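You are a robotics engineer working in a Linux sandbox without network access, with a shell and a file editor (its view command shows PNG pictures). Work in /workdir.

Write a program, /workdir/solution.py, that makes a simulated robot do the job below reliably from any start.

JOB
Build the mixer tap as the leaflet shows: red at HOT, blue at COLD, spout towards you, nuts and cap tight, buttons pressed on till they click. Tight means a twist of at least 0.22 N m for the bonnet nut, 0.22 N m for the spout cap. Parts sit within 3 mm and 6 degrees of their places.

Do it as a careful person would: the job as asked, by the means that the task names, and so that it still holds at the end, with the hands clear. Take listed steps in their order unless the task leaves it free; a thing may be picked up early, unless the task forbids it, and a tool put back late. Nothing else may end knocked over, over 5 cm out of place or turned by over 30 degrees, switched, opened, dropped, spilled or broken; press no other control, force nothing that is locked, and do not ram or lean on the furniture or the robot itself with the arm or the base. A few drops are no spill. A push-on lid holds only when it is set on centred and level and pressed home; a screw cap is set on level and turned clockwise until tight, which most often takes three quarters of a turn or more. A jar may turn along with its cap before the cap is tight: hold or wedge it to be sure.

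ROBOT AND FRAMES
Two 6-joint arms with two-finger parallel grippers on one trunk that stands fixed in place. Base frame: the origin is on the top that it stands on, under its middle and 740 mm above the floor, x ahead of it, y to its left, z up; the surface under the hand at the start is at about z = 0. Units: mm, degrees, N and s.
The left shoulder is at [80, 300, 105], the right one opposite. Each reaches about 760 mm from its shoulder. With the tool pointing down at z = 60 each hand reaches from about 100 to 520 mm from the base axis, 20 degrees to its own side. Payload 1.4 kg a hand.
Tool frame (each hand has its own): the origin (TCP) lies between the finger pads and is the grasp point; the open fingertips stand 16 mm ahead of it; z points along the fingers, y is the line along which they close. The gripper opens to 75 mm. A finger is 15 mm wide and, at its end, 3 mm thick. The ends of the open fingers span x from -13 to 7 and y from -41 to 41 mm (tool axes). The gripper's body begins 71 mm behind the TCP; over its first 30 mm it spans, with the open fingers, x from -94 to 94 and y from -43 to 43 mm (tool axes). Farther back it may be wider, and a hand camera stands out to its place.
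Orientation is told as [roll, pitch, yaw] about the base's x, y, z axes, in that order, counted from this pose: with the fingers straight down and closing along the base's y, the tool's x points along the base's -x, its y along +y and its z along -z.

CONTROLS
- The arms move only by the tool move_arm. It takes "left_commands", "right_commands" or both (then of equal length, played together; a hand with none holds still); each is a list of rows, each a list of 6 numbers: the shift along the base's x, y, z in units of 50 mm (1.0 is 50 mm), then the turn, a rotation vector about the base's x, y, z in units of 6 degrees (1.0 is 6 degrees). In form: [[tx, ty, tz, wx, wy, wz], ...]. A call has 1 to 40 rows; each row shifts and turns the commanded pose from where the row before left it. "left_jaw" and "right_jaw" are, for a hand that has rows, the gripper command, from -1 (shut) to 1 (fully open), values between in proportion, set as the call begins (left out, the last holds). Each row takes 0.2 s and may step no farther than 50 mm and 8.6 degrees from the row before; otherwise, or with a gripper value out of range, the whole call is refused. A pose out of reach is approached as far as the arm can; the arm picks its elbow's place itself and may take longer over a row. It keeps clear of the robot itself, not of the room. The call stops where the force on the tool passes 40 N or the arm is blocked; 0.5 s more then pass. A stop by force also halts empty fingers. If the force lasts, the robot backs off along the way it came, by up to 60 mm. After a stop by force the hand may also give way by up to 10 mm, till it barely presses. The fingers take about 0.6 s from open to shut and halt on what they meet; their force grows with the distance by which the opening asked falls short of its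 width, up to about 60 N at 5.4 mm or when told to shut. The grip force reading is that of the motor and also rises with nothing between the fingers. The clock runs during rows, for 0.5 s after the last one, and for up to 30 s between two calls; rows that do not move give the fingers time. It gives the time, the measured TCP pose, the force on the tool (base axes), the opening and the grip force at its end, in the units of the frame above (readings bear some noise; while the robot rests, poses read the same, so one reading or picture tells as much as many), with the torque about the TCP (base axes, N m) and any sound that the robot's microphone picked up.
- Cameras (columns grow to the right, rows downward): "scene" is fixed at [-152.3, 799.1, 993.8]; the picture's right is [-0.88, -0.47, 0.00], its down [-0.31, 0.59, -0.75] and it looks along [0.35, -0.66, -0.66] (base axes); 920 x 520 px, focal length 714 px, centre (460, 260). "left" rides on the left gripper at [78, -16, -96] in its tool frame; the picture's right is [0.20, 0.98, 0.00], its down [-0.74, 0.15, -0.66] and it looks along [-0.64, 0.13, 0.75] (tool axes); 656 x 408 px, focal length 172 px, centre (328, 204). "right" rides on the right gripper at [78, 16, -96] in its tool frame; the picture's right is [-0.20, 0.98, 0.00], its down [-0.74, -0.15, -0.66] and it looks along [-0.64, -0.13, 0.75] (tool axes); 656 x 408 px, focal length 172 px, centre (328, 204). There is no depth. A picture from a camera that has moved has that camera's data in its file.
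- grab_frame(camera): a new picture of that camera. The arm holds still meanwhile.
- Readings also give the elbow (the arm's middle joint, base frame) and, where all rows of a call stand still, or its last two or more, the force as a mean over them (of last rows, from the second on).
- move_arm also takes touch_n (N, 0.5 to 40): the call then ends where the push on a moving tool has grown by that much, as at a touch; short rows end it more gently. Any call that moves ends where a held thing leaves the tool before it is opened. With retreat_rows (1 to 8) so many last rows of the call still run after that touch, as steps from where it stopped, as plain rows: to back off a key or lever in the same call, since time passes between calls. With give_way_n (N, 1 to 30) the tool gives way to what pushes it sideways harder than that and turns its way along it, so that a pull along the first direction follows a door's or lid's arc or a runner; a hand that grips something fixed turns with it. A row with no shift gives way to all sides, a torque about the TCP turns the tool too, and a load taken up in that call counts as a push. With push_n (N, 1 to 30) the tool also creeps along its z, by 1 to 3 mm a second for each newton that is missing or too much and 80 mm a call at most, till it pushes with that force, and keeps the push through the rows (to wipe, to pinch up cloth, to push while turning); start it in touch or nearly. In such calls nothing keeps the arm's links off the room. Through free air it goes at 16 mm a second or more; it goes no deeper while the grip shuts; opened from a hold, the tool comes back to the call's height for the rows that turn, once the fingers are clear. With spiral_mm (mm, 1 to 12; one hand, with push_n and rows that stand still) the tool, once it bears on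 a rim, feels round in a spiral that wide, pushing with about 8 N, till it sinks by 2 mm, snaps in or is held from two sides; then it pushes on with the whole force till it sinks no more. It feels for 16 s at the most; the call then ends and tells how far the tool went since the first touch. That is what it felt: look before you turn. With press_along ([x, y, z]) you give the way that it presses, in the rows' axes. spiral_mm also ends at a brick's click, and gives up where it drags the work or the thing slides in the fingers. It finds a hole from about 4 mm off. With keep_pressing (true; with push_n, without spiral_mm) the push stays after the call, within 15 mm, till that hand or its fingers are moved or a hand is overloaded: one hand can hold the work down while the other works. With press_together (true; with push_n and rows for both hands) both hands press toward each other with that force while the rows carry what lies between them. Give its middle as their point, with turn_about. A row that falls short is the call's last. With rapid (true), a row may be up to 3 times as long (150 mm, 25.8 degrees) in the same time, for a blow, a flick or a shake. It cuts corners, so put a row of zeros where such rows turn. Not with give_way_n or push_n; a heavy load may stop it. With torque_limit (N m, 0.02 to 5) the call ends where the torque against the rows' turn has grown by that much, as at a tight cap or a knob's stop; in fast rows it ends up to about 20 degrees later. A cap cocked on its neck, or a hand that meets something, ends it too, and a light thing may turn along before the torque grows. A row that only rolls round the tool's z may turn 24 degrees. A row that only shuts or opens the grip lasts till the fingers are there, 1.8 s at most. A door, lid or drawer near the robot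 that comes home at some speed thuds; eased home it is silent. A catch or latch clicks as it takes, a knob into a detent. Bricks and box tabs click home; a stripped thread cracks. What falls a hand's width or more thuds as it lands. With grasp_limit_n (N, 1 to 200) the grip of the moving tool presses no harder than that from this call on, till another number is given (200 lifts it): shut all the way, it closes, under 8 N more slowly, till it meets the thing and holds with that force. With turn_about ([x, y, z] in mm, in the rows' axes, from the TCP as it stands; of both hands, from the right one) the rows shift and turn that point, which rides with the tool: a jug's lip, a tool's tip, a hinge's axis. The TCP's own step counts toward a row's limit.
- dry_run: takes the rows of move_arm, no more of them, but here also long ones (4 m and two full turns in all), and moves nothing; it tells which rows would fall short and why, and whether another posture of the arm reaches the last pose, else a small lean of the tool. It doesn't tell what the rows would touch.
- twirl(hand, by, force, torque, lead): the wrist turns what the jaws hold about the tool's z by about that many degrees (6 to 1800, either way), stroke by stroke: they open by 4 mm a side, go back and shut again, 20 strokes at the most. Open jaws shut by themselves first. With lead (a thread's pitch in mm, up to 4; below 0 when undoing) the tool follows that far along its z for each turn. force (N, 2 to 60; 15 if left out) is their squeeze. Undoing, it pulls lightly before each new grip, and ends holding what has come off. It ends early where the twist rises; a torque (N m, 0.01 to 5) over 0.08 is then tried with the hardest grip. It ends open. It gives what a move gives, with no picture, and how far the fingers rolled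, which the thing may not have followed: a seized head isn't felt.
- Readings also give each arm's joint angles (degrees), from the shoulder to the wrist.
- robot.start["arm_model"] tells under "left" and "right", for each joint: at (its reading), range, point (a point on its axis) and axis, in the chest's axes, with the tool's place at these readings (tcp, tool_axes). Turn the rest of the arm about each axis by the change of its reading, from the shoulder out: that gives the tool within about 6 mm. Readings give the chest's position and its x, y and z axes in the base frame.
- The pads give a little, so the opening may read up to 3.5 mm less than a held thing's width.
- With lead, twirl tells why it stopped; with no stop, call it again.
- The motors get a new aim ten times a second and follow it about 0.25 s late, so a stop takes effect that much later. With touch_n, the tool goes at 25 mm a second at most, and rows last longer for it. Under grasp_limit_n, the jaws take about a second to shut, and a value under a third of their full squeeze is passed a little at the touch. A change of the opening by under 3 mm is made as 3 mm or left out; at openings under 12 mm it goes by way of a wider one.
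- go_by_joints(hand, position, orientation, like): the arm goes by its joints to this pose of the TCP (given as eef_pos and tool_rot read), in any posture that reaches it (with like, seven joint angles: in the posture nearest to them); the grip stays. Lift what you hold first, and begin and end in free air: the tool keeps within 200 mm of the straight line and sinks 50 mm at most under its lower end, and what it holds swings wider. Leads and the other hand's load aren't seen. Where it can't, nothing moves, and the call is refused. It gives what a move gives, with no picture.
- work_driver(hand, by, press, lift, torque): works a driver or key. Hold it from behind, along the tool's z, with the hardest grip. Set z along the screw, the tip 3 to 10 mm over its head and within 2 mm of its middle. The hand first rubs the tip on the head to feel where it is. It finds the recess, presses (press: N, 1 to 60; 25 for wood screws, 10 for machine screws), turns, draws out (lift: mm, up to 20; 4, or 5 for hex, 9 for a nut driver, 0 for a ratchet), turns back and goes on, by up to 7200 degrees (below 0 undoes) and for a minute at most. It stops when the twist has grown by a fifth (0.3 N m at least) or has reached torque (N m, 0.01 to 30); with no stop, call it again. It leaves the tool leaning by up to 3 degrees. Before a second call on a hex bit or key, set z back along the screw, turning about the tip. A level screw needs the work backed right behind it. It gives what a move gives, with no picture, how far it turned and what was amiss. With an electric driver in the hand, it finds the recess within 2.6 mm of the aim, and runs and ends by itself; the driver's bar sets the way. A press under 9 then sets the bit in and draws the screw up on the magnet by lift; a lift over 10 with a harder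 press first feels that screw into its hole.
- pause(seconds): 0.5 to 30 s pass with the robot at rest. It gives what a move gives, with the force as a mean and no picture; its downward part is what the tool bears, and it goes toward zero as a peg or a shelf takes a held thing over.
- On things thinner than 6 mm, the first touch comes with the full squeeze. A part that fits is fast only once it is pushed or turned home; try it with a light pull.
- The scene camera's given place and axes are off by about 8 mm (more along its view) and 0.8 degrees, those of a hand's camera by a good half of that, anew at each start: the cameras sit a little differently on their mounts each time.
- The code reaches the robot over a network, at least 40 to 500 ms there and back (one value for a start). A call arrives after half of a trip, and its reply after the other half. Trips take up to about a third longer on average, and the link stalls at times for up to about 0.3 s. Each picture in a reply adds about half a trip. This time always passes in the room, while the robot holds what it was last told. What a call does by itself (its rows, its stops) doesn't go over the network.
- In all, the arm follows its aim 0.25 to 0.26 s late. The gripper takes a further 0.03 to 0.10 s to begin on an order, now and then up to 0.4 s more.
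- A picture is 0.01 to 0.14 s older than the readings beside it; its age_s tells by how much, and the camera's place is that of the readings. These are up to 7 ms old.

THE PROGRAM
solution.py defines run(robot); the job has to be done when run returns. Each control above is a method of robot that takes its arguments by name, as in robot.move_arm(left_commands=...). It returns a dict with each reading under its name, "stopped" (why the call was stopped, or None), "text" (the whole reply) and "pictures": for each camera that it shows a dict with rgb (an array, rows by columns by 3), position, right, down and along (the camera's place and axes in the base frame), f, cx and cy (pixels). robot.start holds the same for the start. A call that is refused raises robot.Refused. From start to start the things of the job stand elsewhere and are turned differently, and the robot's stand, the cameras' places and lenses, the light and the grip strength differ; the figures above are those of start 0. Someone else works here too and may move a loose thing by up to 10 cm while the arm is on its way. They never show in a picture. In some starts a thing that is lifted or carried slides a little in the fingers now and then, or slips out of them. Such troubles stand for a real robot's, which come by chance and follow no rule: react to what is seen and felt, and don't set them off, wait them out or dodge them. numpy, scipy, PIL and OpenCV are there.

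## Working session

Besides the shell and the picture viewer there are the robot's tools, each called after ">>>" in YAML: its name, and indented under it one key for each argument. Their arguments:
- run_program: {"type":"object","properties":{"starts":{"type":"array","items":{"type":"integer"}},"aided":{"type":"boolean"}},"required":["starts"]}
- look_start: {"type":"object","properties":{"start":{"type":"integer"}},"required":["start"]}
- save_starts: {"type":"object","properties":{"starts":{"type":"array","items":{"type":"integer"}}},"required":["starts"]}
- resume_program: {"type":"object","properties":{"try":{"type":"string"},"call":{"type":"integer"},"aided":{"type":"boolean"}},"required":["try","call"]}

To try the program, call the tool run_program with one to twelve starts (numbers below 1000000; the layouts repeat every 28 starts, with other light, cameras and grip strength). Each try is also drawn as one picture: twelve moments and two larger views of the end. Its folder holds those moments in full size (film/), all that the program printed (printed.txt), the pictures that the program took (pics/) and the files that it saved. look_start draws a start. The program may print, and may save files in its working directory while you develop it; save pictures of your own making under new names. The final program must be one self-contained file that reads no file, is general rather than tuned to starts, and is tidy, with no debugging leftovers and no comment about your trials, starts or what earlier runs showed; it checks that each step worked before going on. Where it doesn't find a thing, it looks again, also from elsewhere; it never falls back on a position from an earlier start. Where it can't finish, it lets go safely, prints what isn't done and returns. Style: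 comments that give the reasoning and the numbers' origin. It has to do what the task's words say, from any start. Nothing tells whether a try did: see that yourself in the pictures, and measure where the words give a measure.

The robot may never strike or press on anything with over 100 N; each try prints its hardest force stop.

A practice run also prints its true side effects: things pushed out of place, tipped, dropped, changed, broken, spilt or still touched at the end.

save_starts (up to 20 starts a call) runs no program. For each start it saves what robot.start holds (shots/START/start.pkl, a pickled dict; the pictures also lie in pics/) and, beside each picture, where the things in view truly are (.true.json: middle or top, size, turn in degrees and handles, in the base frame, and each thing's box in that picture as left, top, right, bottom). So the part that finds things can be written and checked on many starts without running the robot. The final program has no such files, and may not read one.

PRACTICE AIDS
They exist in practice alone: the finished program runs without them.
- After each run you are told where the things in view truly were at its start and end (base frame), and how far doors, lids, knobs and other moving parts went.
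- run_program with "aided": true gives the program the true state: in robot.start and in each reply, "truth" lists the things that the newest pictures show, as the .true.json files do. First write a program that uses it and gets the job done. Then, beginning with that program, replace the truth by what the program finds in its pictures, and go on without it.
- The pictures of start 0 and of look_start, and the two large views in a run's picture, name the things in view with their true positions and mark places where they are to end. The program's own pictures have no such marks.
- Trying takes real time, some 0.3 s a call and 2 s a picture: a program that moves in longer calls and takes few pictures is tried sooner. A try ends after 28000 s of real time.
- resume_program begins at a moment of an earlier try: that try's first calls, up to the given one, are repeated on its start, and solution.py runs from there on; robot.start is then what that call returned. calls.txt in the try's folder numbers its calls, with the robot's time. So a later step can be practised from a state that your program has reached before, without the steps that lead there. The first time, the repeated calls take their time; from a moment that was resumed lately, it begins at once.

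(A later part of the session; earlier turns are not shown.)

```bash
cd /workdir; cat src/30_vision*
```

```text
# ---------------------------------------------------------------------------- seeing

def sample(image, uv):
    """Bilinear look-up at the pixel positions uv (two leading axes), zero outside."""
    return cv2.remap(image, uv.astype(np.float32), None, cv2.INTER_LINEAR)


class Thing:
    """A shape with a pose: in the base frame or, while it is held, in its hand's tool frame."""

    def __init__(self, name, shape, p=None, R=np.eye(3)):
        self.name, self.shape, self.p, self.R, self.hand = name, shape, p, R, None
        self.slots = self.swell_slot = None  # where the scene keeps its uncertainty
        self.swell = 0.0       # share by which light and blur make it look larger than it is
        self.last_place = np.array([300.0, -100.0, 0.0])
        self.loose = True      # someone may move it, and it may slip
        self.sought = False    # whether it has been looked for since it was lost
        self.missed = False    # whether it has been missed in passing when it had not moved
        self.tried = []        # places and yaws at which a hand has had a go at it
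        self.support = None    # share of its edges that the last picture showed, if in view
        self.firm = 1.0        # the same in the first picture since it last shifted in the hand

    def pose(self):
        if self.hand is None:
            return self.p, self.R
        return self.hand.p + self.hand.R @ self.p, self.hand.R @ self.R

    def middle(self):
        p, R = self.pose()
        return p + R @ self.shape.middle

    def lose(self):
        self.last_place, self.p, self.hand = self.pose()[0], None, None
        self.loose, self.sought = True, False


class Model:
    """How far an arm's readings are from the truth; the pictures teach it."""
    OFFSET, SLACK, SAG = slice(0, 6), slice(6, 12), slice(12, 18)
    SHIFT, TILT, MOUNT = slice(18, 21), slice(21, 23), slice(23, 29)
    # Spreads in mm and degrees, from fitting camera poses to pictures of known things.
    # Slack is the part of a joint's error that changes from move to move.
    PLAY = np.array([0.1, 0.12, 0.12, 0.25, 0.25, 0.25])
    SPREAD = np.r_[1, 1, 1.5, 2.5, 2.5, 2.5, PLAY, 0, 1, 1, 2, 2, 0, 7, 5, 4, 0.7, 1.2,
                   4, 4, 4, 0.6, 0.6, 0.6]

    def __init__(self, scene, start, name):
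        self.name, self.side = name, 1 if name == "right" else -1
        self.chain = Chain(start["arm_model"][name], np.array(start["chest position"]))
        self.errors, self.slots = np.zeros(len(self.SPREAD)), scene.reserve(self.SPREAD)
        self.fingers = scene.add(name + " fingers", hand_shape(self.side, 75), swell=0)
        self.fingers.p, self.fingers.hand, self.fingers.loose = np.zeros(3), self, False
        # The position readings have a bias that the cameras' places have not.
        self.bias = np.zeros(3)
        self.note(start)
        picture, (p, R) = start["pictures"][name], self.read
        self.lens = np.array([78.3, 16.3 * self.side, -96]), R.T @ camera_axes(picture)
        self.bias = np.array(picture["position"]) - R @ self.lens[0] - p
        self.note(start)
        self.last_seen = self.q
        scene.hands.append(self)

    def note(self, reply):
        """Takes over a reply's readings."""
        angles = Rotation.from_euler("xyz", reply[self.name + "_tool_rot"], degrees=True)
        self.read = np.array(reply[self.name + "_eef_pos"]) + self.bias, angles.as_matrix() @ TOOL_DOWN
        listed = np.array(reply[self.name + "_joint angles"])[JOINTS]
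        self.q = self.chain.inverse(*self.read, listed)[0]
        self.opening = reply[self.name + "_gripper_width"]
        self.finger_force = reply[self.name + "_finger_force"]
        self.force = np.array(reply[self.name + "_contact_force"])
        self.locate()

    def bent(self, q):
        """What to add to the joint readings q, and the levers of the hand's weight."""
        p, R, axes, points = self.chain.forward(q)
        levers = (np.cross(UP, p - 110 * R[:, 2] - points) * axes).sum(1) / 300
        e = self.errors
        return e[self.OFFSET] + e[self.SLACK] + e[self.SAG] * levers, levers

    def stand(self):
        """The turn and shift that take the arm's own frame to the world."""
        tilt, foot = turn(np.r_[self.errors[self.TILT], 0]), self.chain.points[0]
        return tilt, foot - tilt @ foot + self.errors[self.SHIFT]

    def locate(self):
        """Works out the tool's true pose, and the motion that each error gives it."""
        bend, levers = self.bent(self.q)
        p, R, axes, points = self.chain.forward(self.q + bend)
        tilt, shift = self.stand()
        self.p, self.R = tilt @ p + shift, tilt @ R
        joints = twists(axes, points + shift)
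        self.motions = np.hstack([joints, joints, joints * levers,
                                  free_twists(self.chain.points[0])[:, :5], np.zeros((6, 6))])

    def camera(self):
        mount = self.errors[self.MOUNT]
        return self.p + self.R @ (self.lens[0] + mount[:3]), self.R @ turn(mount[3:]) @ self.lens[1]


def camera_axes(picture):
    rough = np.array([picture["right"], picture["down"], picture["along"]]).T
    return Rotation.from_matrix(rough).as_matrix()


class View:
    """A hand camera's picture, prepared for finding edges."""

    def __init__(self, hand, picture):
        self.hand, self.rgb, self.focal = hand, picture["rgb"], picture["f"]
        self.centre = np.array([picture["cx"], picture["cy"]]) - 0.5
        R = camera_axes(picture) @ hand.lens[1].T
        self.tcp = np.array(picture["position"]) - R @ hand.lens[0]
        self.q = hand.chain.inverse(self.tcp, R, hand.q)[0]
        self.opening, self.tint = hand.opening, None
        # Brightness and two colour differences, scaled to a common exposure.
        rgb = cv2.GaussianBlur(self.rgb.astype(np.float32), (0, 0), 0.7)
        rgb *= 150 / np.percentile(rgb[::4, ::4].mean(2), 80)
        image = cv2.transform(rgb, np.array([[1 / 3] * 3, [1.5, -1.5, 0], [0, 1.5, -1.5]]))
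        # The edges' direction as a doubled angle, so that dark-to-light equals light-to-dark;
        # slopes well over 5 grey levels a pixel, twice the wood's grain, all count alike.
        smooth = cv2.GaussianBlur(image, (0, 0), 0.6)
        gx, gy = cv2.Sobel(smooth, -1, 1, 0) / 8, cv2.Sobel(smooth, -1, 0, 1) / 8
        xx, yy, xy = (gx * gx).sum(2), (gy * gy).sum(2), (gx * gy).sum(2)
        grain = np.dstack([xx - yy, 2 * xy]) / (xx + yy + 25)[..., None]
        # Whole numbers take half the memory.
        self.image, self.grain = (16 * image).astype(np.int16), (1000 * grain).astype(np.int16)

    def project(self, points):
        local = (points - self.eye) @ self.axes
        return local[..., :2] / np.maximum(local[..., 2:], 1) * self.focal + self.centre

    def normals(self, points, tangents):
        """Where edge samples fall in the picture, and the edges' normals there."""
        uv = self.project(points)
        along = self.project(points + 0.2 * tangents) - uv
        along /= np.linalg.norm(along, axis=-1, keepdims=True) + 1e-9
        return uv, along[..., ::-1] * (1, -1)

    def pulls(self, points, normals):
        """n x 6: pixels that points move along the normals for a motion (shift, spin)."""
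        local = (points - self.eye) @ self.axes
        outward = (normals * local[:, :2]).sum(1) / local[:, 2]
        pull = np.c_[normals, -outward] * (self.focal / local[:, 2:]) @ self.axes.T
        return np.hstack([pull, np.cross(points, pull)])

    def inside(self, points, border=4):
        uv = self.project(points)
        ahead = (points - self.eye) @ self.axes[:, 2] > 25
        return ahead & (np.abs(uv - self.centre) < self.centre - border).all(-1)

    def mask(self, things):
        """Notes which pixels are clear of these things, with a margin."""
        covered = np.zeros(self.rgb.shape[:2], np.uint8)
        for thing in things:
            p, R = thing.pose()
            for solid in thing.shape.solids:
                uv = np.clip(self.project(solid.corners @ R.T + p), -5000, 5000)
                cv2.fillConvexPoly(covered, cv2.convexHull(uv.round().astype(np.int32)), 1)
        self.clear = 1 - cv2.dilate(covered, np.ones((7, 7)))

    def agreement(self, uv, normals):
        """From -1 to 1: how well the picture has edges with these normals at uv."""
        grain = sample(self.grain, uv) / np.float32(1000)
        return (grain[..., 0] * (normals[..., 0] ** 2 - normals[..., 1] ** 2)
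                + grain[..., 1] * 2 * normals[..., 0] * normals[..., 1])

    def fit(self, marks, p, R):
        """The mean agreement of edge samples whose frame has the pose p, R."""
        uv, normals = self.normals(marks[:, :3] @ R.T + p, marks[:, 3:6] @ R.T)
        return self.agreement(uv[None], normals[None]).mean()

    def nearest_edges(self, uv, normals, reach):
        """Pixels along each normal to the nearest clear edge, and a trust in it from 0 to 1."""
        steps = np.arange(-reach - 1.5, reach + 1.6, 0.5)
        profile = sample(self.image, uv[:, None] + steps[:, None] * normals[:, None]) / 16
        slope = np.linalg.norm(profile[:, 2:] - profile[:, :-2], axis=2)
        slope, steps = (slope[:, :-2] + 2 * slope[:, 1:-1] + slope[:, 2:]) / 4, steps[3:-3]
        before, here, after = slope[:, :-2], slope[:, 1:-1], slope[:, 2:]
        merit = ((here >= before) & (here > after)) * np.minimum(here, 15)
        merit = merit * np.exp(-0.5 * (steps / (0.6 * reach)) ** 2)
        best = np.arange(len(uv)), merit.argmax(1)
        a, b, c = before[best], here[best], after[best]
        fine = np.clip(0.5 * (a - c) / np.minimum(a - 2 * b + c, -1e-6), -0.5, 0.5)
        return steps[best[1]] + 0.5 * fine, (merit[best] > 0) * np.clip((b - 2) / 5, 0, 1)


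class Scene:
    """All poses and both arms' errors, with their joint uncertainty: a Kalman filter.

    Each picture is explained by the edges of the things that are known. That finds the
    camera, and so the fingers, among the things to some tenths of a millimetre, where the
    readings alone are off by a centimetre."""
    SLIDE = (1.5, 0.1, 2, 0.2, 3, 0.2)  # a held part can shift and turn only along the pads

    def __init__(self):
        self.cov = np.zeros((0, 0))
        self.things, self.hands, self.props = [], [], []

    def reserve(self, spread):
        first = len(self.cov)
        self.cov = np.pad(self.cov, (0, len(spread)))
        slots = slice(first, len(self.cov))
        self.loosen(slots, spread)
        return slots

    def loosen(self, slots, spread):
        self.cov[slots, slots] += np.diag(np.square(spread, dtype=float))

    def add(self, name, shape, swell=0.5):
        """A thing whose place isn't known yet; its edges may seem so many mm too far out."""
        thing = Thing(name, shape)
        thing.slots = self.reserve(np.zeros(6))
        thing.swell_slot = self.reserve([swell / shape.size]).start
        self.things.append(thing)
        return thing

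    def put(self, thing, p, R, spread, hand=None):
        """Gives a thing a fresh pose; the spread is in mm along, then degrees about, the axes."""
        thing.p, thing.R, thing.hand = np.array(p, float), R, hand
        self.cov[thing.slots], self.cov[:, thing.slots] = 0, 0
        self.loosen(thing.slots, spread)

    def hand_over(self, thing, p, R, hand):
        """Gives a thing to a hand, at a pose in its tool frame."""
        self.put(thing, p, R, (1, 0.4, 0.6, 0.5, 1.5, 0.7), hand)
        self.doubt_size(thing)
        thing.firm = 0

    def doubt_size(self, thing):
        """Before another background its edges seem to lie otherwise; that is not to pass for depth."""
        self.cov[thing.swell_slot, thing.swell_slot] += (0.4 / thing.shape.size) ** 2

    def pin(self, thing):
        """Lets a fixed thing define the frame from now on."""
        rows = self.cov[thing.slots]
        self.cov -= rows.T @ np.linalg.solve(rows[:, thing.slots] + 1e-6 * np.eye(6), rows)

    def known(self):
        return [thing for thing in self.things if thing.p is not None]

    def apply(self, step):
        for hand in self.hands:
            hand.errors += step[hand.slots]
            hand.locate()
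        for thing in self.known():
            thing.p = thing.p + step[thing.slots][:3]
            thing.R = turn(step[thing.slots][3:]) @ thing.R
            thing.swell += step[thing.swell_slot]

    def motions(self, thing, view):
        """6 x state: how each unknown moves the thing against the camera."""
        motions, hand = np.zeros((6, len(self.cov))), view.hand
        motions[:, thing.slots] = free_twists(thing.pose()[0], hand.R if thing.hand else np.eye(3))
        motions[:3, thing.swell_slot] = view.eye - thing.middle()  # larger looks like nearer
        if thing.hand is None:
            motions[:, hand.slots] = -hand.motions
        motions[:, hand.slots][:, hand.MOUNT] = -free_twists(view.eye, hand.R)
        return motions

    def hidden(self, points, view, things, owners=None):
        hidden = ~view.inside(points)
        for number, thing in enumerate(things + self.props):
            p, R = thing.pose()
            local, eye = (points - p) @ R, (view.eye - p) @ R
            # Edges lie on solids, so these shrink a little; but keep clear of the fingers' outline.
            grow = np.full(len(points), 0.5 if thing is view.hand.fingers else -0.6)
            if owners is not None:
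                grow[owners == number] = -0.6
            for solid in thing.shape.solids:
                hidden |= solid.hides(local, eye, grow)
        return hidden

    def in_sight(self, view):
        """The edge samples that the camera should see, by thing, in the thing's frame."""
        things = [t for t in self.known() if t.hand in (None, view.hand)]
        marks, points = [], []
        for thing in things:
            p, R = thing.pose()
            marks.append(thing.shape.edges((view.eye - p) @ R))
            points.append(marks[-1][:, :3] @ R.T + p)
        owners = np.concatenate([np.full(len(m), k) for k, m in enumerate(marks)])
        shown = ~self.hidden(np.vstack(points), view, things, owners)
        sight = {thing: marks[k][shown[owners == k]] for k, thing in enumerate(things)}
        if view.opening < 30 or any(t.hand and t.loose for t in things):
            del sight[view.hand.fingers]  # they cover each other, and bend on what they hold
        return {thing: marks for thing, marks in sight.items() if len(marks) >= 6}

    @staticmethod
    def drawn(thing, marks, view):
        p, R = thing.pose()
        points = marks[:, :3] @ R.T + p + thing.swell * (view.eye - thing.middle())
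        return (points, *view.normals(points, marks[:, 3:6] @ R.T))

    def support(self, thing, marks, view):
        """The share of a thing's edge samples that have an edge of the picture under them."""
        _, uv, normals = self.drawn(thing, marks, view)
        off, trust = view.nearest_edges(uv, normals, 1.5)
        along = view.agreement(uv[None], normals[None])[0]
        return np.mean((np.abs(off) < 0.9) & (trust > 0.3) & (along > 0.1))

    def swing(self, thing, view):
        """Turns a thing that swivels about its own axis to where its edges are met best."""
        marks, turns = view.sight[thing], [turn(angle * UP) @ thing.R for angle in np.arange(-25, 25, 0.4)]
        thing.R = max(turns, key=lambda R: view.fit(marks, thing.p, R))
        thing.support = self.support(thing, marks, view)

    @staticmethod
    def sink(thing, marks, view):
        """Follows a held thing that has plainly slid down the pads, farther than the filter reaches."""
        (p, R), down = thing.pose(), unit(-view.hand.R[2] * (1, 0, 1))
        fits = [view.fit(marks, p + depth * view.hand.R @ down, R) for depth in np.arange(0, 20, 0.5)]
        if max(fits) > max(0.3, 0.1 + max(fits[:8])):
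            thing.p = thing.p + 0.5 * np.argmax(fits) * down

    def patches(self, view, sight):
        """For each patch: its thing, its shift by the unknowns, and the shifts that match it."""
        found = []
        for thing, marks in sight.items():
            points, uv, normals = self.drawn(thing, marks, view)
            motions = self.motions(thing, view)
            for patch in np.unique(marks[marks[:, 6] >= 0, 6]):
                mine = marks[:, 6] == patch
                if mine.sum() < 6:
                    continue
                middle = points[mine].mean(0)
                shift = view.pulls(np.array([middle, middle]), np.eye(2)) @ motions
                reach = int(np.clip(3.5 * np.sqrt(np.trace(shift @ self.cov @ shift.T)), 4, 36))
                steps = np.arange(-reach, reach + 1.0)
                grid = np.stack(np.meshgrid(steps, steps), -1).reshape(-1, 2)
                score = view.agreement(grid[:, None] + uv[mine], normals[mine]).mean(1)
                square = score.reshape(len(steps), -1)
                peaks = np.flatnonzero(square == cv2.dilate(square, np.ones((5, 5))))
                peaks = peaks[np.argsort(-score[peaks])[:10]]
                # Samples closer than 4 pixels repeat each other; clutter alone scores about 0.25.
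                count = min(mine.sum() * view.focal / np.linalg.norm(middle - view.eye), mine.sum(), 40)
                spread = 0.6 * np.linalg.inv(normals[mine].T @ normals[mine] / mine.sum() + 0.005 * np.eye(2))
                found.append((thing, shift, grid[peaks], (score[peaks] - 0.25) * count, spread))
        return sorted(found, key=lambda patch: -patch[3][0])

    def match(self, view, sight):
        """The correction that best explains where the patches are, and the things it shows.

        A beam search: each patch that is matched narrows where the others may be."""
        patches = self.patches(view, sight)
        if not patches:
            return np.zeros(len(self.cov)), set()
        shifts = np.vstack([patch[1] for patch in patches])
        joint = shifts @ self.cov @ shifts.T
        for k, patch in enumerate(patches):
            joint[2 * k:2 * k + 2, 2 * k:2 * k + 2] += patch[4]
        beam = [(0.0, np.zeros(len(joint)), joint, {})]
        for k, (_, _, peaks, worth, spread) in enumerate(patches):
            pair, grown = slice(2 * k, 2 * k + 2), list(beam)
            for score, mean, cov, picks in beam:
                inverse, off = np.linalg.inv(cov[pair, pair]), peaks - mean[pair]
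                gain = (worth - 0.5 * ((off @ inverse) * off).sum(1)
                        + 0.5 * np.log(np.linalg.det(inverse @ spread)))
                lever = cov[:, pair] @ inverse
                for j in np.flatnonzero(gain > (-4 if len(picks) < 2 else 0))[:4]:
                    grown.append((score + gain[j], mean + lever @ off[j], cov - lever @ cov[pair],
                                  {**picks, k: peaks[j]}))
            beam = sorted(grown, key=lambda guess: -guess[0])[:16]
        picks = beam[0][3]
        if not picks:
            return np.zeros(len(self.cov)), set()
        rows = np.array([(2 * k, 2 * k + 1) for k in picks]).ravel()
        weights = np.linalg.solve(joint[np.ix_(rows, rows)], np.concatenate(list(picks.values())))
        return self.cov @ shifts[rows].T @ weights, {patches[k][0] for k in picks}

    def evidence(self, view, sight, reach):
        """Information matrix and vector that the edges give on the unknowns."""
        matrix, vector = np.zeros_like(self.cov), np.zeros(len(self.cov))
        for thing, marks in sight.items():
            points, uv, normals = self.drawn(thing, marks, view)
            off, trust = view.nearest_edges(uv, normals, reach)
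            pulls = view.pulls(points, normals)
            weight = trust / (1 + (off / (0.3 * reach)) ** 2) / 0.5 ** 2  # half a pixel a sample
            own, pull = (pulls.T * weight) @ pulls, (pulls.T * weight) @ off
            # Light and blur move all of a thing's edges alike, however many samples there are:
            # by about 0.2 pixels across the view, and in depth as if it were that much larger.
            middle = points.mean(0)
            depth = np.linalg.norm(middle - view.eye)
            size = np.linalg.norm(points - middle, axis=1).mean()
            blur = 0.2 * depth / view.focal
            common = free_twists(middle, aligning(UP, middle - view.eye)) * blur
            common *= np.r_[1, 1, max(1, depth / size / 2), np.full(3, 1 / size / RAD)]
            damp = np.linalg.inv(np.eye(6) + own @ common @ common.T)
            motions = self.motions(thing, view)
            matrix += motions.T @ damp @ own @ motions
            vector += motions.T @ damp @ pull
        return matrix, vector

    def absorb(self, view):
        """Fits the scene to a picture and notes how well each thing in view showed."""
        hand = view.hand
        kept = np.exp(-np.abs(view.q - hand.last_seen).sum() / 40)  # slack changes as joints turn
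        slack = np.arange(len(self.cov))[hand.slots][hand.SLACK]
        hand.errors[hand.SLACK] *= kept
        self.cov[slack] *= kept
        self.cov[:, slack] *= kept
        self.cov[slack, slack] += hand.PLAY ** 2 * (1.2 - kept ** 2)
        hand.q = hand.last_seen = view.q
        hand.fingers.shape = hand_shape(hand.side, round(view.opening, 1))

        def shift(step):
            self.apply(step)
            view.eye, view.axes = hand.camera()

        shift(np.zeros(len(self.cov)))
        sight = self.in_sight(view)
        slid = [thing for thing, marks in sight.items() if thing.hand and thing.loose
                and self.support(thing, marks, view) < 0.8 * thing.firm]
        for thing in slid:
            self.sink(thing, sight[thing], view)
            self.loosen(thing.slots, self.SLIDE)
            self.doubt_size(thing)
        total, matched = self.match(view, sight)
        shift(total)
        view.sight = self.in_sight(view)
        used = {thing: marks for thing, marks in view.sight.items() if thing in matched}
        for reach in (3, 2.5, 2, 2, 1.5, 1.5):
            matrix, vector = self.evidence(view, used, reach)
            gain = self.cov @ np.linalg.inv(np.eye(len(total)) + matrix @ self.cov)
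            step = gain @ (vector + matrix @ total) - total
            shift(step)
            total = total + step
        self.cov = (gain + gain.T) / 2
        view.mask([thing for thing in self.known() if thing.hand is hand])
        for thing in self.things:
            thing.support = None
        for thing, marks in view.sight.items():
            thing.support = self.support(thing, marks, view)
        for thing in slid:
            thing.firm = max(thing.support or 0, 0.5)
```

```bash
cd /workdir; cat src/35_find*; cat src/10_base*
```

```text
# ---------------------------------------------------------------------------- finding

# The part of the table that the arms reach, as a grid of cells.
CELL, CORNER = 2.0, np.array([40.0, -580.0])
XS, YS = np.arange(CORNER[0], 720, CELL), np.arange(CORNER[1], 440, CELL)
GRID = np.stack(np.meshgrid(XS, YS, indexing="ij"), -1)
ROBOT_FRONT = 100  # x up to which the robot's own plates and pole stand, mostly unseen

# Middle and half width of each colour, as logarithms of brightness, red/green and blue/green,
# all counted from those of the table's wood: that takes out the light and the camera's cast.
COLOURS = {
    "wood": ((-0.2, 0, 0), (0.8, 0.08, 0.15)),
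    "teak": ((-0.7, 0.12, 0.07), (0.3, 0.09, 0.15)),
    "dark": ((-0.8, -0.16, 0.3), (0.55, 0.12, 0.17)),
    "pale": ((0.3, -0.16, 0.28), (0.65, 0.1, 0.14)),
    "white": ((0.6, -0.16, 0.28), (0.4, 0.1, 0.14)),
    "brass": ((-0.3, 0.1, -0.95), (0.9, 0.25, 0.65)),
    "red": ((-0.6, 0.9, 0.1), (0.8, 0.55, 0.45)),
    "blue": ((-0.5, -0.55, 0.9), (0.8, 0.5, 0.45)),
}


# The headings to try for a thing that is round, that has two like ends, or neither.
ROUND, LONG, POINTED = (0,), tuple(range(0, 180, 4)), tuple(range(0, 360, 4))
YAWS = range(0, 360, 5)
OVER = turn([0, 180, 0])


def slants(*rings):
    """Rotations that tip a thing over by so many degrees, each towards so many sides."""
    return [turn(tip * side) for tip, count in rings for side in circle(1, 0, count=count)]


def tumbles(headings):
    """The attitudes to try for a thing that has fallen."""
    if headings == ROUND:
        return slants((0, 1), (20, 6), (40, 12), (65, 16), (90, 24), (120, 16), (150, 8), (180, 1))
    if headings == LONG:
        return [tip @ turn(angle * UP) for tip in slants((0, 1), (12, 8), (25, 12), (40, 12)) for angle in LONG[::2]]
    return [turn(angle * UP) @ turn([0, dip, 0]) @ turn([roll, 0, 0])
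            for angle in range(0, 360, 6) for roll in range(-150, 151, 30)
            for dip in -11 * np.cos(roll * RAD) + np.array([-21, -14, -7, 0, 7, 14])]


def at_height(xy, z):
    return np.concatenate([xy, np.full(xy.shape[:-1] + (1,), z)], -1)


class Search:
    """Looks for things in several pictures at once: first by colour, then by their edges."""

    def __init__(self, scene, views):
        self.scene, self.views, self.layers, self.maps = scene, views, {}, {}
        self.heed = {view: view.clear for view in views}  # the pixels whose colour counts
        self.novel = {}                                   # and those whose edges do
        for view in views:
            if view.tint is None:
                view.tint = self.tint(view).astype(np.float16)

    @staticmethod
    def tint(view):
        """A picture's colours, counted from the commonest warm colour on the table."""
        logs = np.log(cv2.GaussianBlur(view.rgb.astype(np.float32), (0, 0), 0.7) + 4)
        tint = cv2.transform(logs, np.array([[1 / 3] * 3, [1, -1, 0], [0, -1, 1]]))
        spots = at_height(GRID[40:230:5, 60:-90:5].reshape(-1, 2), 0)
        uv = view.project(spots[view.inside(spots)])[None]
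        seen = sample(tint, uv)[0][sample(view.clear, uv)[0] > 0] if uv.size else np.zeros((0, 3))
        seen = seen[seen[:, 2] < -0.28]
        if len(seen) < 30:
            return np.full_like(tint, 9)
        some = seen[::len(seen) // 200 + 1]
        crowd = np.exp(-(((some[:, None] - some) / (0.25, 0.04, 0.07)) ** 2).sum(2)).sum(1)
        alike = (np.abs(seen - some[crowd.argmax()]) < (0.4, 0.08, 0.15)).all(1)
        return tint - np.median(seen[alike], 0)

    def looks(self, colour, points):
        """For each picture: how much some points have the colour, and how well they are seen."""
        points = points.astype(np.float32)
        middle, width = np.array(COLOURS[colour], np.float32)
        for view in self.views:
            if (view, colour) not in self.maps:
                distance = (((view.tint - middle) / width) ** 2).sum(2)
                self.maps[view, colour] = (255 / (1 + distance ** 3)).astype(np.uint8)
            local = (points - view.eye.astype(np.float32)) @ view.axes.astype(np.float32)
            depth = np.maximum(local[..., 2:], 1)
            uv = local[..., :2] / depth * view.focal + view.centre
            yield (sample(self.maps[view, colour], uv) / np.float32(255),
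                   sample(self.heed[view], uv) * (250 ** 2 / (local * local).sum(2)) ** 1.5)

    def share(self, colour, points):
        """The same as a mean over the pictures, the nearer ones counting for more."""
        looks = list(self.looks(colour, points))
        return sum(a * b for a, b in looks) / (sum(b for _, b in looks) + 0.02)

    def layer(self, colour, z):
        key = colour, round(z / 2) * 2
        if key not in self.layers:
            self.layers[key] = self.share(colour, at_height(GRID, key[1]))
        return self.layers[key]

    def by_colour(self, shape, z, attitudes, area, count=8):
        """The likeliest poses of a shape with its origin at height z: (score, p, R)."""
        best, which = np.zeros(GRID.shape[:2], np.float32), np.zeros(GRID.shape[:2], int)
        for number, R in enumerate(attitudes):
            score = np.zeros_like(best)
            for colour, point, weight in shape.skin:
                x, y, up = R @ point
                move = np.array([[1, 0, -round(y / CELL)], [0, 1, -round(x / CELL)]], np.float32)
                score += weight * cv2.warpAffine(self.layer(colour, z + up), move, best.shape[::-1],
                                                 flags=cv2.INTER_NEAREST)
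            which[score > best] = number
            best = np.maximum(best, score)
        best = cv2.GaussianBlur(best, (0, 0), 0.7) * area
        peaks = np.argwhere((best == cv2.dilate(best, np.ones((11, 11)))) & (best > 0.08))
        peaks = sorted(map(tuple, peaks), key=lambda cell: -best[cell])[:count]
        return [(best[cell], np.r_[GRID[cell], z], attitudes[which[cell]]) for cell in peaks]

    def by_edges(self, shape, p, R, turns):
        """The pose near by at which the shape's edges are met best: (score, p, R)."""
        others = [t for t in self.scene.known() if t.hand is None] + [Thing("guess", shape, p, R)]
        sights = []
        for view in sorted(self.views, key=lambda view: np.linalg.norm(view.eye - p))[:7]:
            marks = shape.edges((view.eye - p) @ R)
            points = marks[:, :3] @ R.T + p
            shown = ~self.scene.hidden(points, view, others)
            shown &= sample(view.clear, view.project(points)[None])[0] > 0
            if shown.sum() > 0.25 * len(marks):
                normals = view.normals(points[shown], marks[shown, 3:6] @ R.T)[1]
                weight = shown.mean() * (250 / np.linalg.norm(view.eye - p)) ** 2
                sights.append((view, points[shown] - p, normals, weight))
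        best = (0.0, p, 0.0)
        for step, count in ((1.5, 4), (0.5, 2)) if sights else ():
            steps = np.arange(-count, count + 1) * step
            places = best[1] + at_height(np.stack(np.meshgrid(steps, steps), -1).reshape(-1, 2), 0)
            for angle in best[2] + (steps / 2 if turns else np.zeros(1)):
                score = sum(weight * view.agreement(view.project(
                    places[:, None] + offsets @ turn(angle * UP).T), normals).mean(1)
                    for view, offsets, normals, weight in sights)
                score = score / (sum(sight[3] for sight in sights) + 0.1)
                if score.max() > best[0]:
                    best = (score.max(), places[score.argmax()], angle)
        return best[0], best[1], turn(best[2] * UP) @ R

    def candidates(self, shape, z, attitudes, area):
        """Poses that both colour and edges speak for, the best first: (colour, edges, p, R)."""
        found = [(colour, *self.by_edges(shape, p, R, len(attitudes) > 1))
                 for colour, p, R in self.by_colour(shape, z, attitudes, area)]
        return sorted(found, key=lambda guess: -guess[0] ** 0.5 * guess[1])

    def fallen(self, shape, attitudes, near, within, heights):
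        """The best pose for a shape that may lie anyhow on a relief: (share of edges met, p, R)."""
        known = relief([thing for thing in self.scene.known() if thing.hand is None])
        # The leaflet, down to its foot, and the walls: nothing rests on them.
        steep = (cv2.dilate(np.uint8(heights > np.maximum(known, 45)), disc(30)) > 0) & (heights > known)
        heights = heights * ~steep
        for view in self.views:
            self.heed[view] = view.clear * self.before_table(view, steep)
            self.novel[view] = self.heed[view] * self.unexplained(view)

        def best(guesses, count):
            nudged = [(colour, *self.nudge(Thing("guess", shape, p, R))) for colour, p, R in guesses]
            nudged = sorted(nudged, key=lambda guess: -guess[0] ** 0.3 * guess[1])[:count]
            found = [(colour, *self.refine(guess)) for colour, _, guess in nudged]
            return [(colour, score, p, R) for colour, score, p, R in found
                    if p[2] + shape.lowest(R) > -4 and gap(shape, p, R, heights) < 5]

        found = best(self.in_space(shape, attitudes, near, within, known + 999 * steep, heights), 30)
        for _ in range(2):  # the edges pull from a few pixels only, so try the best ones turned a little
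            found = sorted(found, key=lambda guess: -guess[0] ** 0.3 * guess[1])[:4]
            turns = [turn(angle * axis) for axis in np.eye(3) for angle in (-20, -10, -4, 4, 10, 20)]
            found += best([(colour, p + (R - R @ by) @ shape.middle, R @ by)
                           for colour, _, p, R in found for by in turns], 12)
        _, score, p, R = max(found, key=lambda guess: guess[0] ** 0.3 * guess[1], default=(0, 0, None, None))
        return self.either_end(shape, p, R, heights) if score > 0.4 and shape.round else (score, p, R)

    def either_end(self, shape, p, R, heights):
        """Fits a round shape both ways up and gives the better: (share of edges met, p, R).

        On the bare table it cannot stand tilted, and the wrong way up it would seem to float."""
        middle, half = p + shape.top / 2 * R[:, 2], shape.top / 2
        flat = (abs(R[2, 2]) > 0.8 and p[2] + shape.lowest(R) < 8
                and not under(heights, middle + circle(shape.cloud[:, 0].max() - 1, 0)).any())
        if flat:
            middle, R = np.r_[middle[:2], half], np.eye(3)
        guesses = [Thing("guess", shape, middle - half * axes[:, 2], axes) for axes in (R, R @ OVER)]
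        found = [self.refine(self.nudge(guess)[1] if flat else guess, tilts=not flat) for guess in guesses]
        floats = [flat * (p[2] + shape.lowest(R)) for _, p, R in found]
        best = np.argmax([fit[0] / (1 + (height / 6) ** 2) for fit, height in zip(found, floats)])
        return found[best][0], found[best][1] - floats[best] * UP, found[best][2]

    @staticmethod
    def before_table(view, steep):
        """Which pixels have the table for a background."""
        pixels = np.stack(np.meshgrid(*map(np.arange, view.clear.shape[::-1])), -1)
        rays = at_height(pixels - view.centre, view.focal) @ view.axes.T
        feet = view.eye - rays * view.eye[2] / np.minimum(rays[..., 2:], -1)
        return (rays[..., 2] < -1) & ~under(steep, feet)

    def unexplained(self, view):
        """Which pixels are not on an edge of a thing that is known."""
        novel = np.ones_like(view.clear)
        for thing, marks in self.scene.in_sight(view).items():
            if thing.hand is None:
                points, along = marks[:, :3] @ thing.R.T + thing.p, 2.5 * marks[:, 3:6] @ thing.R.T
                strokes = view.project(np.stack([points - along, points + along], 1))
                cv2.polylines(novel, list((strokes * 16).round().astype(np.int32)), False, 0, 2, shift=4)
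        return novel

    def in_space(self, shape, attitudes, near, within, taken, heights):
        """As by_colour, but at all heights above what is taken, resting on a relief: (score, p, R)."""
        step = np.clip(shape.size / 4, 2.5, 5)
        skin = [(colour, point - shape.middle, weight) for colour, point, weight in shape.flesh]
        pad = int(max(np.linalg.norm(point) for _, point, _ in skin) / step) + 2
        low = np.r_[np.clip(near[:2] - within, (60, -480), (600, 350)), 0]
        high = np.r_[np.clip(near[:2] + within, (110, -430), (650, 400)), 135]
        ranges = [a + step * np.arange(-pad, (b - a) // step + pad) for a, b in zip(low, high)]
        cells = np.stack(np.meshgrid(*ranges, indexing="ij"), -1)
        free = cells[..., 2] > under(taken, cells[:, :, :1]) - 2
        space = {colour: np.array([self.share(colour, slab) for slab in cells]) * free
                 for colour in {colour for colour, _, _ in skin}}
        inner = (slice(pad, -pad),) * 3
        cells, found = cells[inner], []
        borne = under(cv2.dilate(heights, disc(min(shape.size, 60))), cells[:, :, :1])
        for R in attitudes:
            score = np.zeros(cells.shape[:3], np.float32)
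            for colour, point, weight in skin:
                first = pad + (R @ point / step).round().astype(int)
                score += np.float32(weight) * space[colour][tuple(map(slice, first, first + score.shape))]
            drop = R[2] @ shape.middle - shape.lowest(R)
            score *= (cells[..., 2] > drop - step) & (cells[..., 2] < borne + drop + step)
            for _ in range(6):
                cell = np.unravel_index(score.argmax(), score.shape)
                found.append((score[cell], cells[cell] - R @ shape.middle, R))
                score[tuple(slice(max(0, k - 5), k + 6) for k in cell)] = 0
        found = [guess for guess in found if guess[0] > 0.1 and gap(shape, *guess[1:], heights) < 12]
        return sorted(found, key=lambda guess: -guess[0])[:500]

    def sight(self, guess):
        """The edge samples of a guess that the four nearest pictures should show."""
        others = [thing for thing in self.scene.known() if thing.hand is None] + [guess]
        middle, sight = guess.middle(), {}
        for view in sorted(self.views, key=lambda view: (not view.inside(middle),
                                                         np.linalg.norm(view.eye - middle)))[:4]:
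            marks = guess.shape.edges((view.eye - guess.p) @ guess.R)
            points = marks[:, :3] @ guess.R.T + guess.p
            shown = ~self.scene.hidden(points, view, others)
            shown &= sample(view.clear, view.project(points)[None])[0] > 0
            if shown.sum() > 6:
                sight[view] = marks[shown]
        return sight

    def nudge(self, guess):
        """Shifts a guess by up to 10 mm to where it meets most edges that are unexplained."""
        steps = np.arange(-10, 10.1, 1.25)
        shifts = np.stack(np.meshgrid(steps, steps, steps), -1).reshape(-1, 3)
        score, count = np.zeros(len(shifts)), 0.3 * len(guess.shape.marks)
        for view, marks in self.sight(guess).items():
            points, uv, normals = Scene.drawn(guess, marks, view)
            moves = view.project(points.mean(0) + shifts) - view.project(points.mean(0))
            reach = min(int(np.abs(moves).max()) + 1, 25)
            uv = uv + np.stack(np.meshgrid(*[np.arange(-reach, reach + 1.0)] * 2), -1).reshape(-1, 1, 2)
            chart = (view.agreement(uv, normals) * sample(self.novel[view], uv)).sum(1)
            score += sample(chart.reshape(2 * reach + 1, -1), moves[None] + reach)[0]
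            count += len(marks)
        score *= guess.p[2] + shifts[:, 2] + guess.shape.lowest(guess.R) > -3
        guess.p = guess.p + shifts[score.argmax()]
        return score.max() / count, guess

    def refine(self, guess, tilts=True):
        """Slides and turns a guess on to the pictures' nearest edges: (share of edges met, p, R)."""
        shape = guess.shape
        stiffness = np.diag(np.r_[1, 1, 1, np.full(3, (shape.size * RAD) ** 2 if tilts else 1e9)])
        for reaches in ((4, 3, 3), (2.5, 2, 2, 1.5)):
            sight = self.sight(guess)
            for reach in reaches:
                middle, matrix, vector = guess.middle(), stiffness.copy(), np.zeros(6)
                for view, marks in sight.items():
                    points, uv, normals = Scene.drawn(guess, marks, view)
                    off, trust = view.nearest_edges(uv, normals, reach)
                    pulls = view.pulls(points, normals) @ free_twists(middle)
                    weight = trust / (1 + (off / (0.4 * reach)) ** 2)
                    matrix, vector = matrix + (pulls.T * weight) @ pulls, vector + (pulls.T * weight) @ off
                step = np.linalg.solve(matrix, vector)
                guess.R = turn(step[3:]) @ guess.R
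                guess.p = middle + step[:3] - guess.R @ shape.middle
        met, count = 0, 0.3 * len(shape.marks)
        for view, marks in self.sight(guess).items():
            novel = sample(self.novel[view], Scene.drawn(guess, marks, view)[1][None])[0] > 0
            met += novel.any() and novel.sum() * self.scene.support(guess, marks[novel], view)
            count += (novel.sum() + len(marks)) / 2
        return met / count, guess.p, guess.R
"""Builds the mixer tap of the leaflet."""
import re
from functools import cached_property, lru_cache, partial
from itertools import product
from typing import NamedTuple

import cv2
import numpy as np
from scipy.spatial import ConvexHull
from scipy.spatial.transform import Rotation

UP = np.array([0.0, 0.0, 1.0])
RAD = np.pi / 180
TOOL_DOWN = np.diag([-1.0, 1.0, -1.0])  # the tool's axes at roll = pitch = yaw = 0
JOINTS = [0, 1, 3, 4, 5, 6]             # the third of the seven listed joints never moves


class Trouble(Exception):
    """A step did not work; the message says what is amiss."""


def turn(degrees):
    """The matrix of a rotation vector given in degrees."""
    angle = np.linalg.norm(degrees)
    if angle < 1e-9:
        return np.eye(3)
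    x, y, z = np.asarray(degrees) / angle
    k = np.array([[0, -z, y], [z, 0, -x], [-y, x, 0]])
    return np.eye(3) + np.sin(angle * RAD) * k + (1 - np.cos(angle * RAD)) * k @ k


def turn_of(matrix):
    return Rotation.from_matrix(matrix).as_rotvec(degrees=True)


def unit(vector):
    return vector / (np.linalg.norm(vector) + 1e-9)


def distance(points, a, b):
    """The least distance of some points from the straight line between a and b."""
    shares = np.clip((points - a) @ (b - a) / ((b - a) @ (b - a)), 0, 1)
    return np.linalg.norm(points - a - shares[:, None] * (b - a), axis=1).min()


def aligning(a, b):
    """The least rotation that takes the direction a to the direction b."""
    axis = np.cross(a, b)
    size = np.linalg.norm(axis)
    angle = np.arctan2(size, np.dot(a, b)) / RAD
    return turn(axis / size * angle if size > 1e-9 else [angle, 0, 0])


def attitude(yaw, lean=0.0):
    """Tool axes: fingers down, leaning about their closing line (tips away from the camera)."""
    return turn(yaw * UP) @ turn([0, -lean, 0]) @ TOOL_DOWN


def heading(axes):
    """Yaw of a frame's y axis, which for the tool is its closing line."""
    return np.arctan2(-axes[0, 1], axes[1, 1]) / RAD


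def slant(axes):
    """Degrees by which a frame's z axis is off the vertical."""
    return np.arccos(np.clip(axes[2, 2], -1, 1)) / RAD


def upright(axes):
    return aligning(axes[:, 2], UP) @ axes


def wrapped(degrees):
    return (degrees + 180) % 360 - 180


def twists(axes, points):
    """6 x n: the motions (shift at the origin, spin) of one degree about each axis."""
    spin = np.asarray(axes) * RAD
    return np.hstack([np.cross(points, spin), spin]).T


def free_twists(point, axes=np.eye(3)):
    """6 x 6: shifts of 1 mm along the axes, then turns of one degree about them."""
    return np.hstack([np.vstack([axes, np.zeros((3, 3))]), twists(axes.T, point)])


class Chain:
    """The arm as its motors believe it to be (robot.start["arm_model"])."""

    def __init__(self, model, chest):
        self.home = np.array(model["at"])[JOINTS]
        self.limits = np.array(model["range"])[JOINTS]
        self.points = np.array(model["point"])[JOINTS] + chest
        axes = np.array(model["axis"])[JOINTS]
        self.axes = axes / np.linalg.norm(axes, axis=1)[:, None]
        self.tcp = np.array(model["tcp"]) + chest
        self.tool = Rotation.from_matrix(np.array(model["tool_axes"]).T).as_matrix()

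    def forward(self, q):
        """TCP, tool axes, and each joint's axis and a point on it."""
        spin, shift = np.eye(3), np.zeros(3)
        axes, points = np.empty((6, 3)), np.empty((6, 3))
        for i in range(6):
            axes[i], points[i] = spin @ self.axes[i], spin @ self.points[i] + shift
            spin = spin @ turn(self.axes[i] * (q[i] - self.home[i]))
            shift = points[i] - spin @ self.points[i]
        return spin @ self.tcp + shift, spin @ self.tool, axes, points

    def inverse(self, p, R, q):
        """Joint angles for a pose by damped Newton steps from q, and whether they reach it."""
        for _ in range(30):
            at, tool, axes, points = self.forward(q)
            error = np.r_[p - at, 3 * turn_of(R @ tool.T)]  # a degree weighs as 3 mm
            if np.linalg.norm(error) < 0.02:
                return q, True
            jacobian = np.vstack([np.cross(axes, at - points).T * RAD, 3 * axes.T])
            step = np.linalg.solve(jacobian.T @ jacobian + 0.003 * np.eye(6), jacobian.T @ error)
            q = q + step * min(1.0, 25 / np.abs(step).max())
        return q, False

    def margin(self, q):
        """Degrees to the nearest end stop."""
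        return min((q - self.limits[:, 0]).min(), (self.limits[:, 1] - q).min())
```

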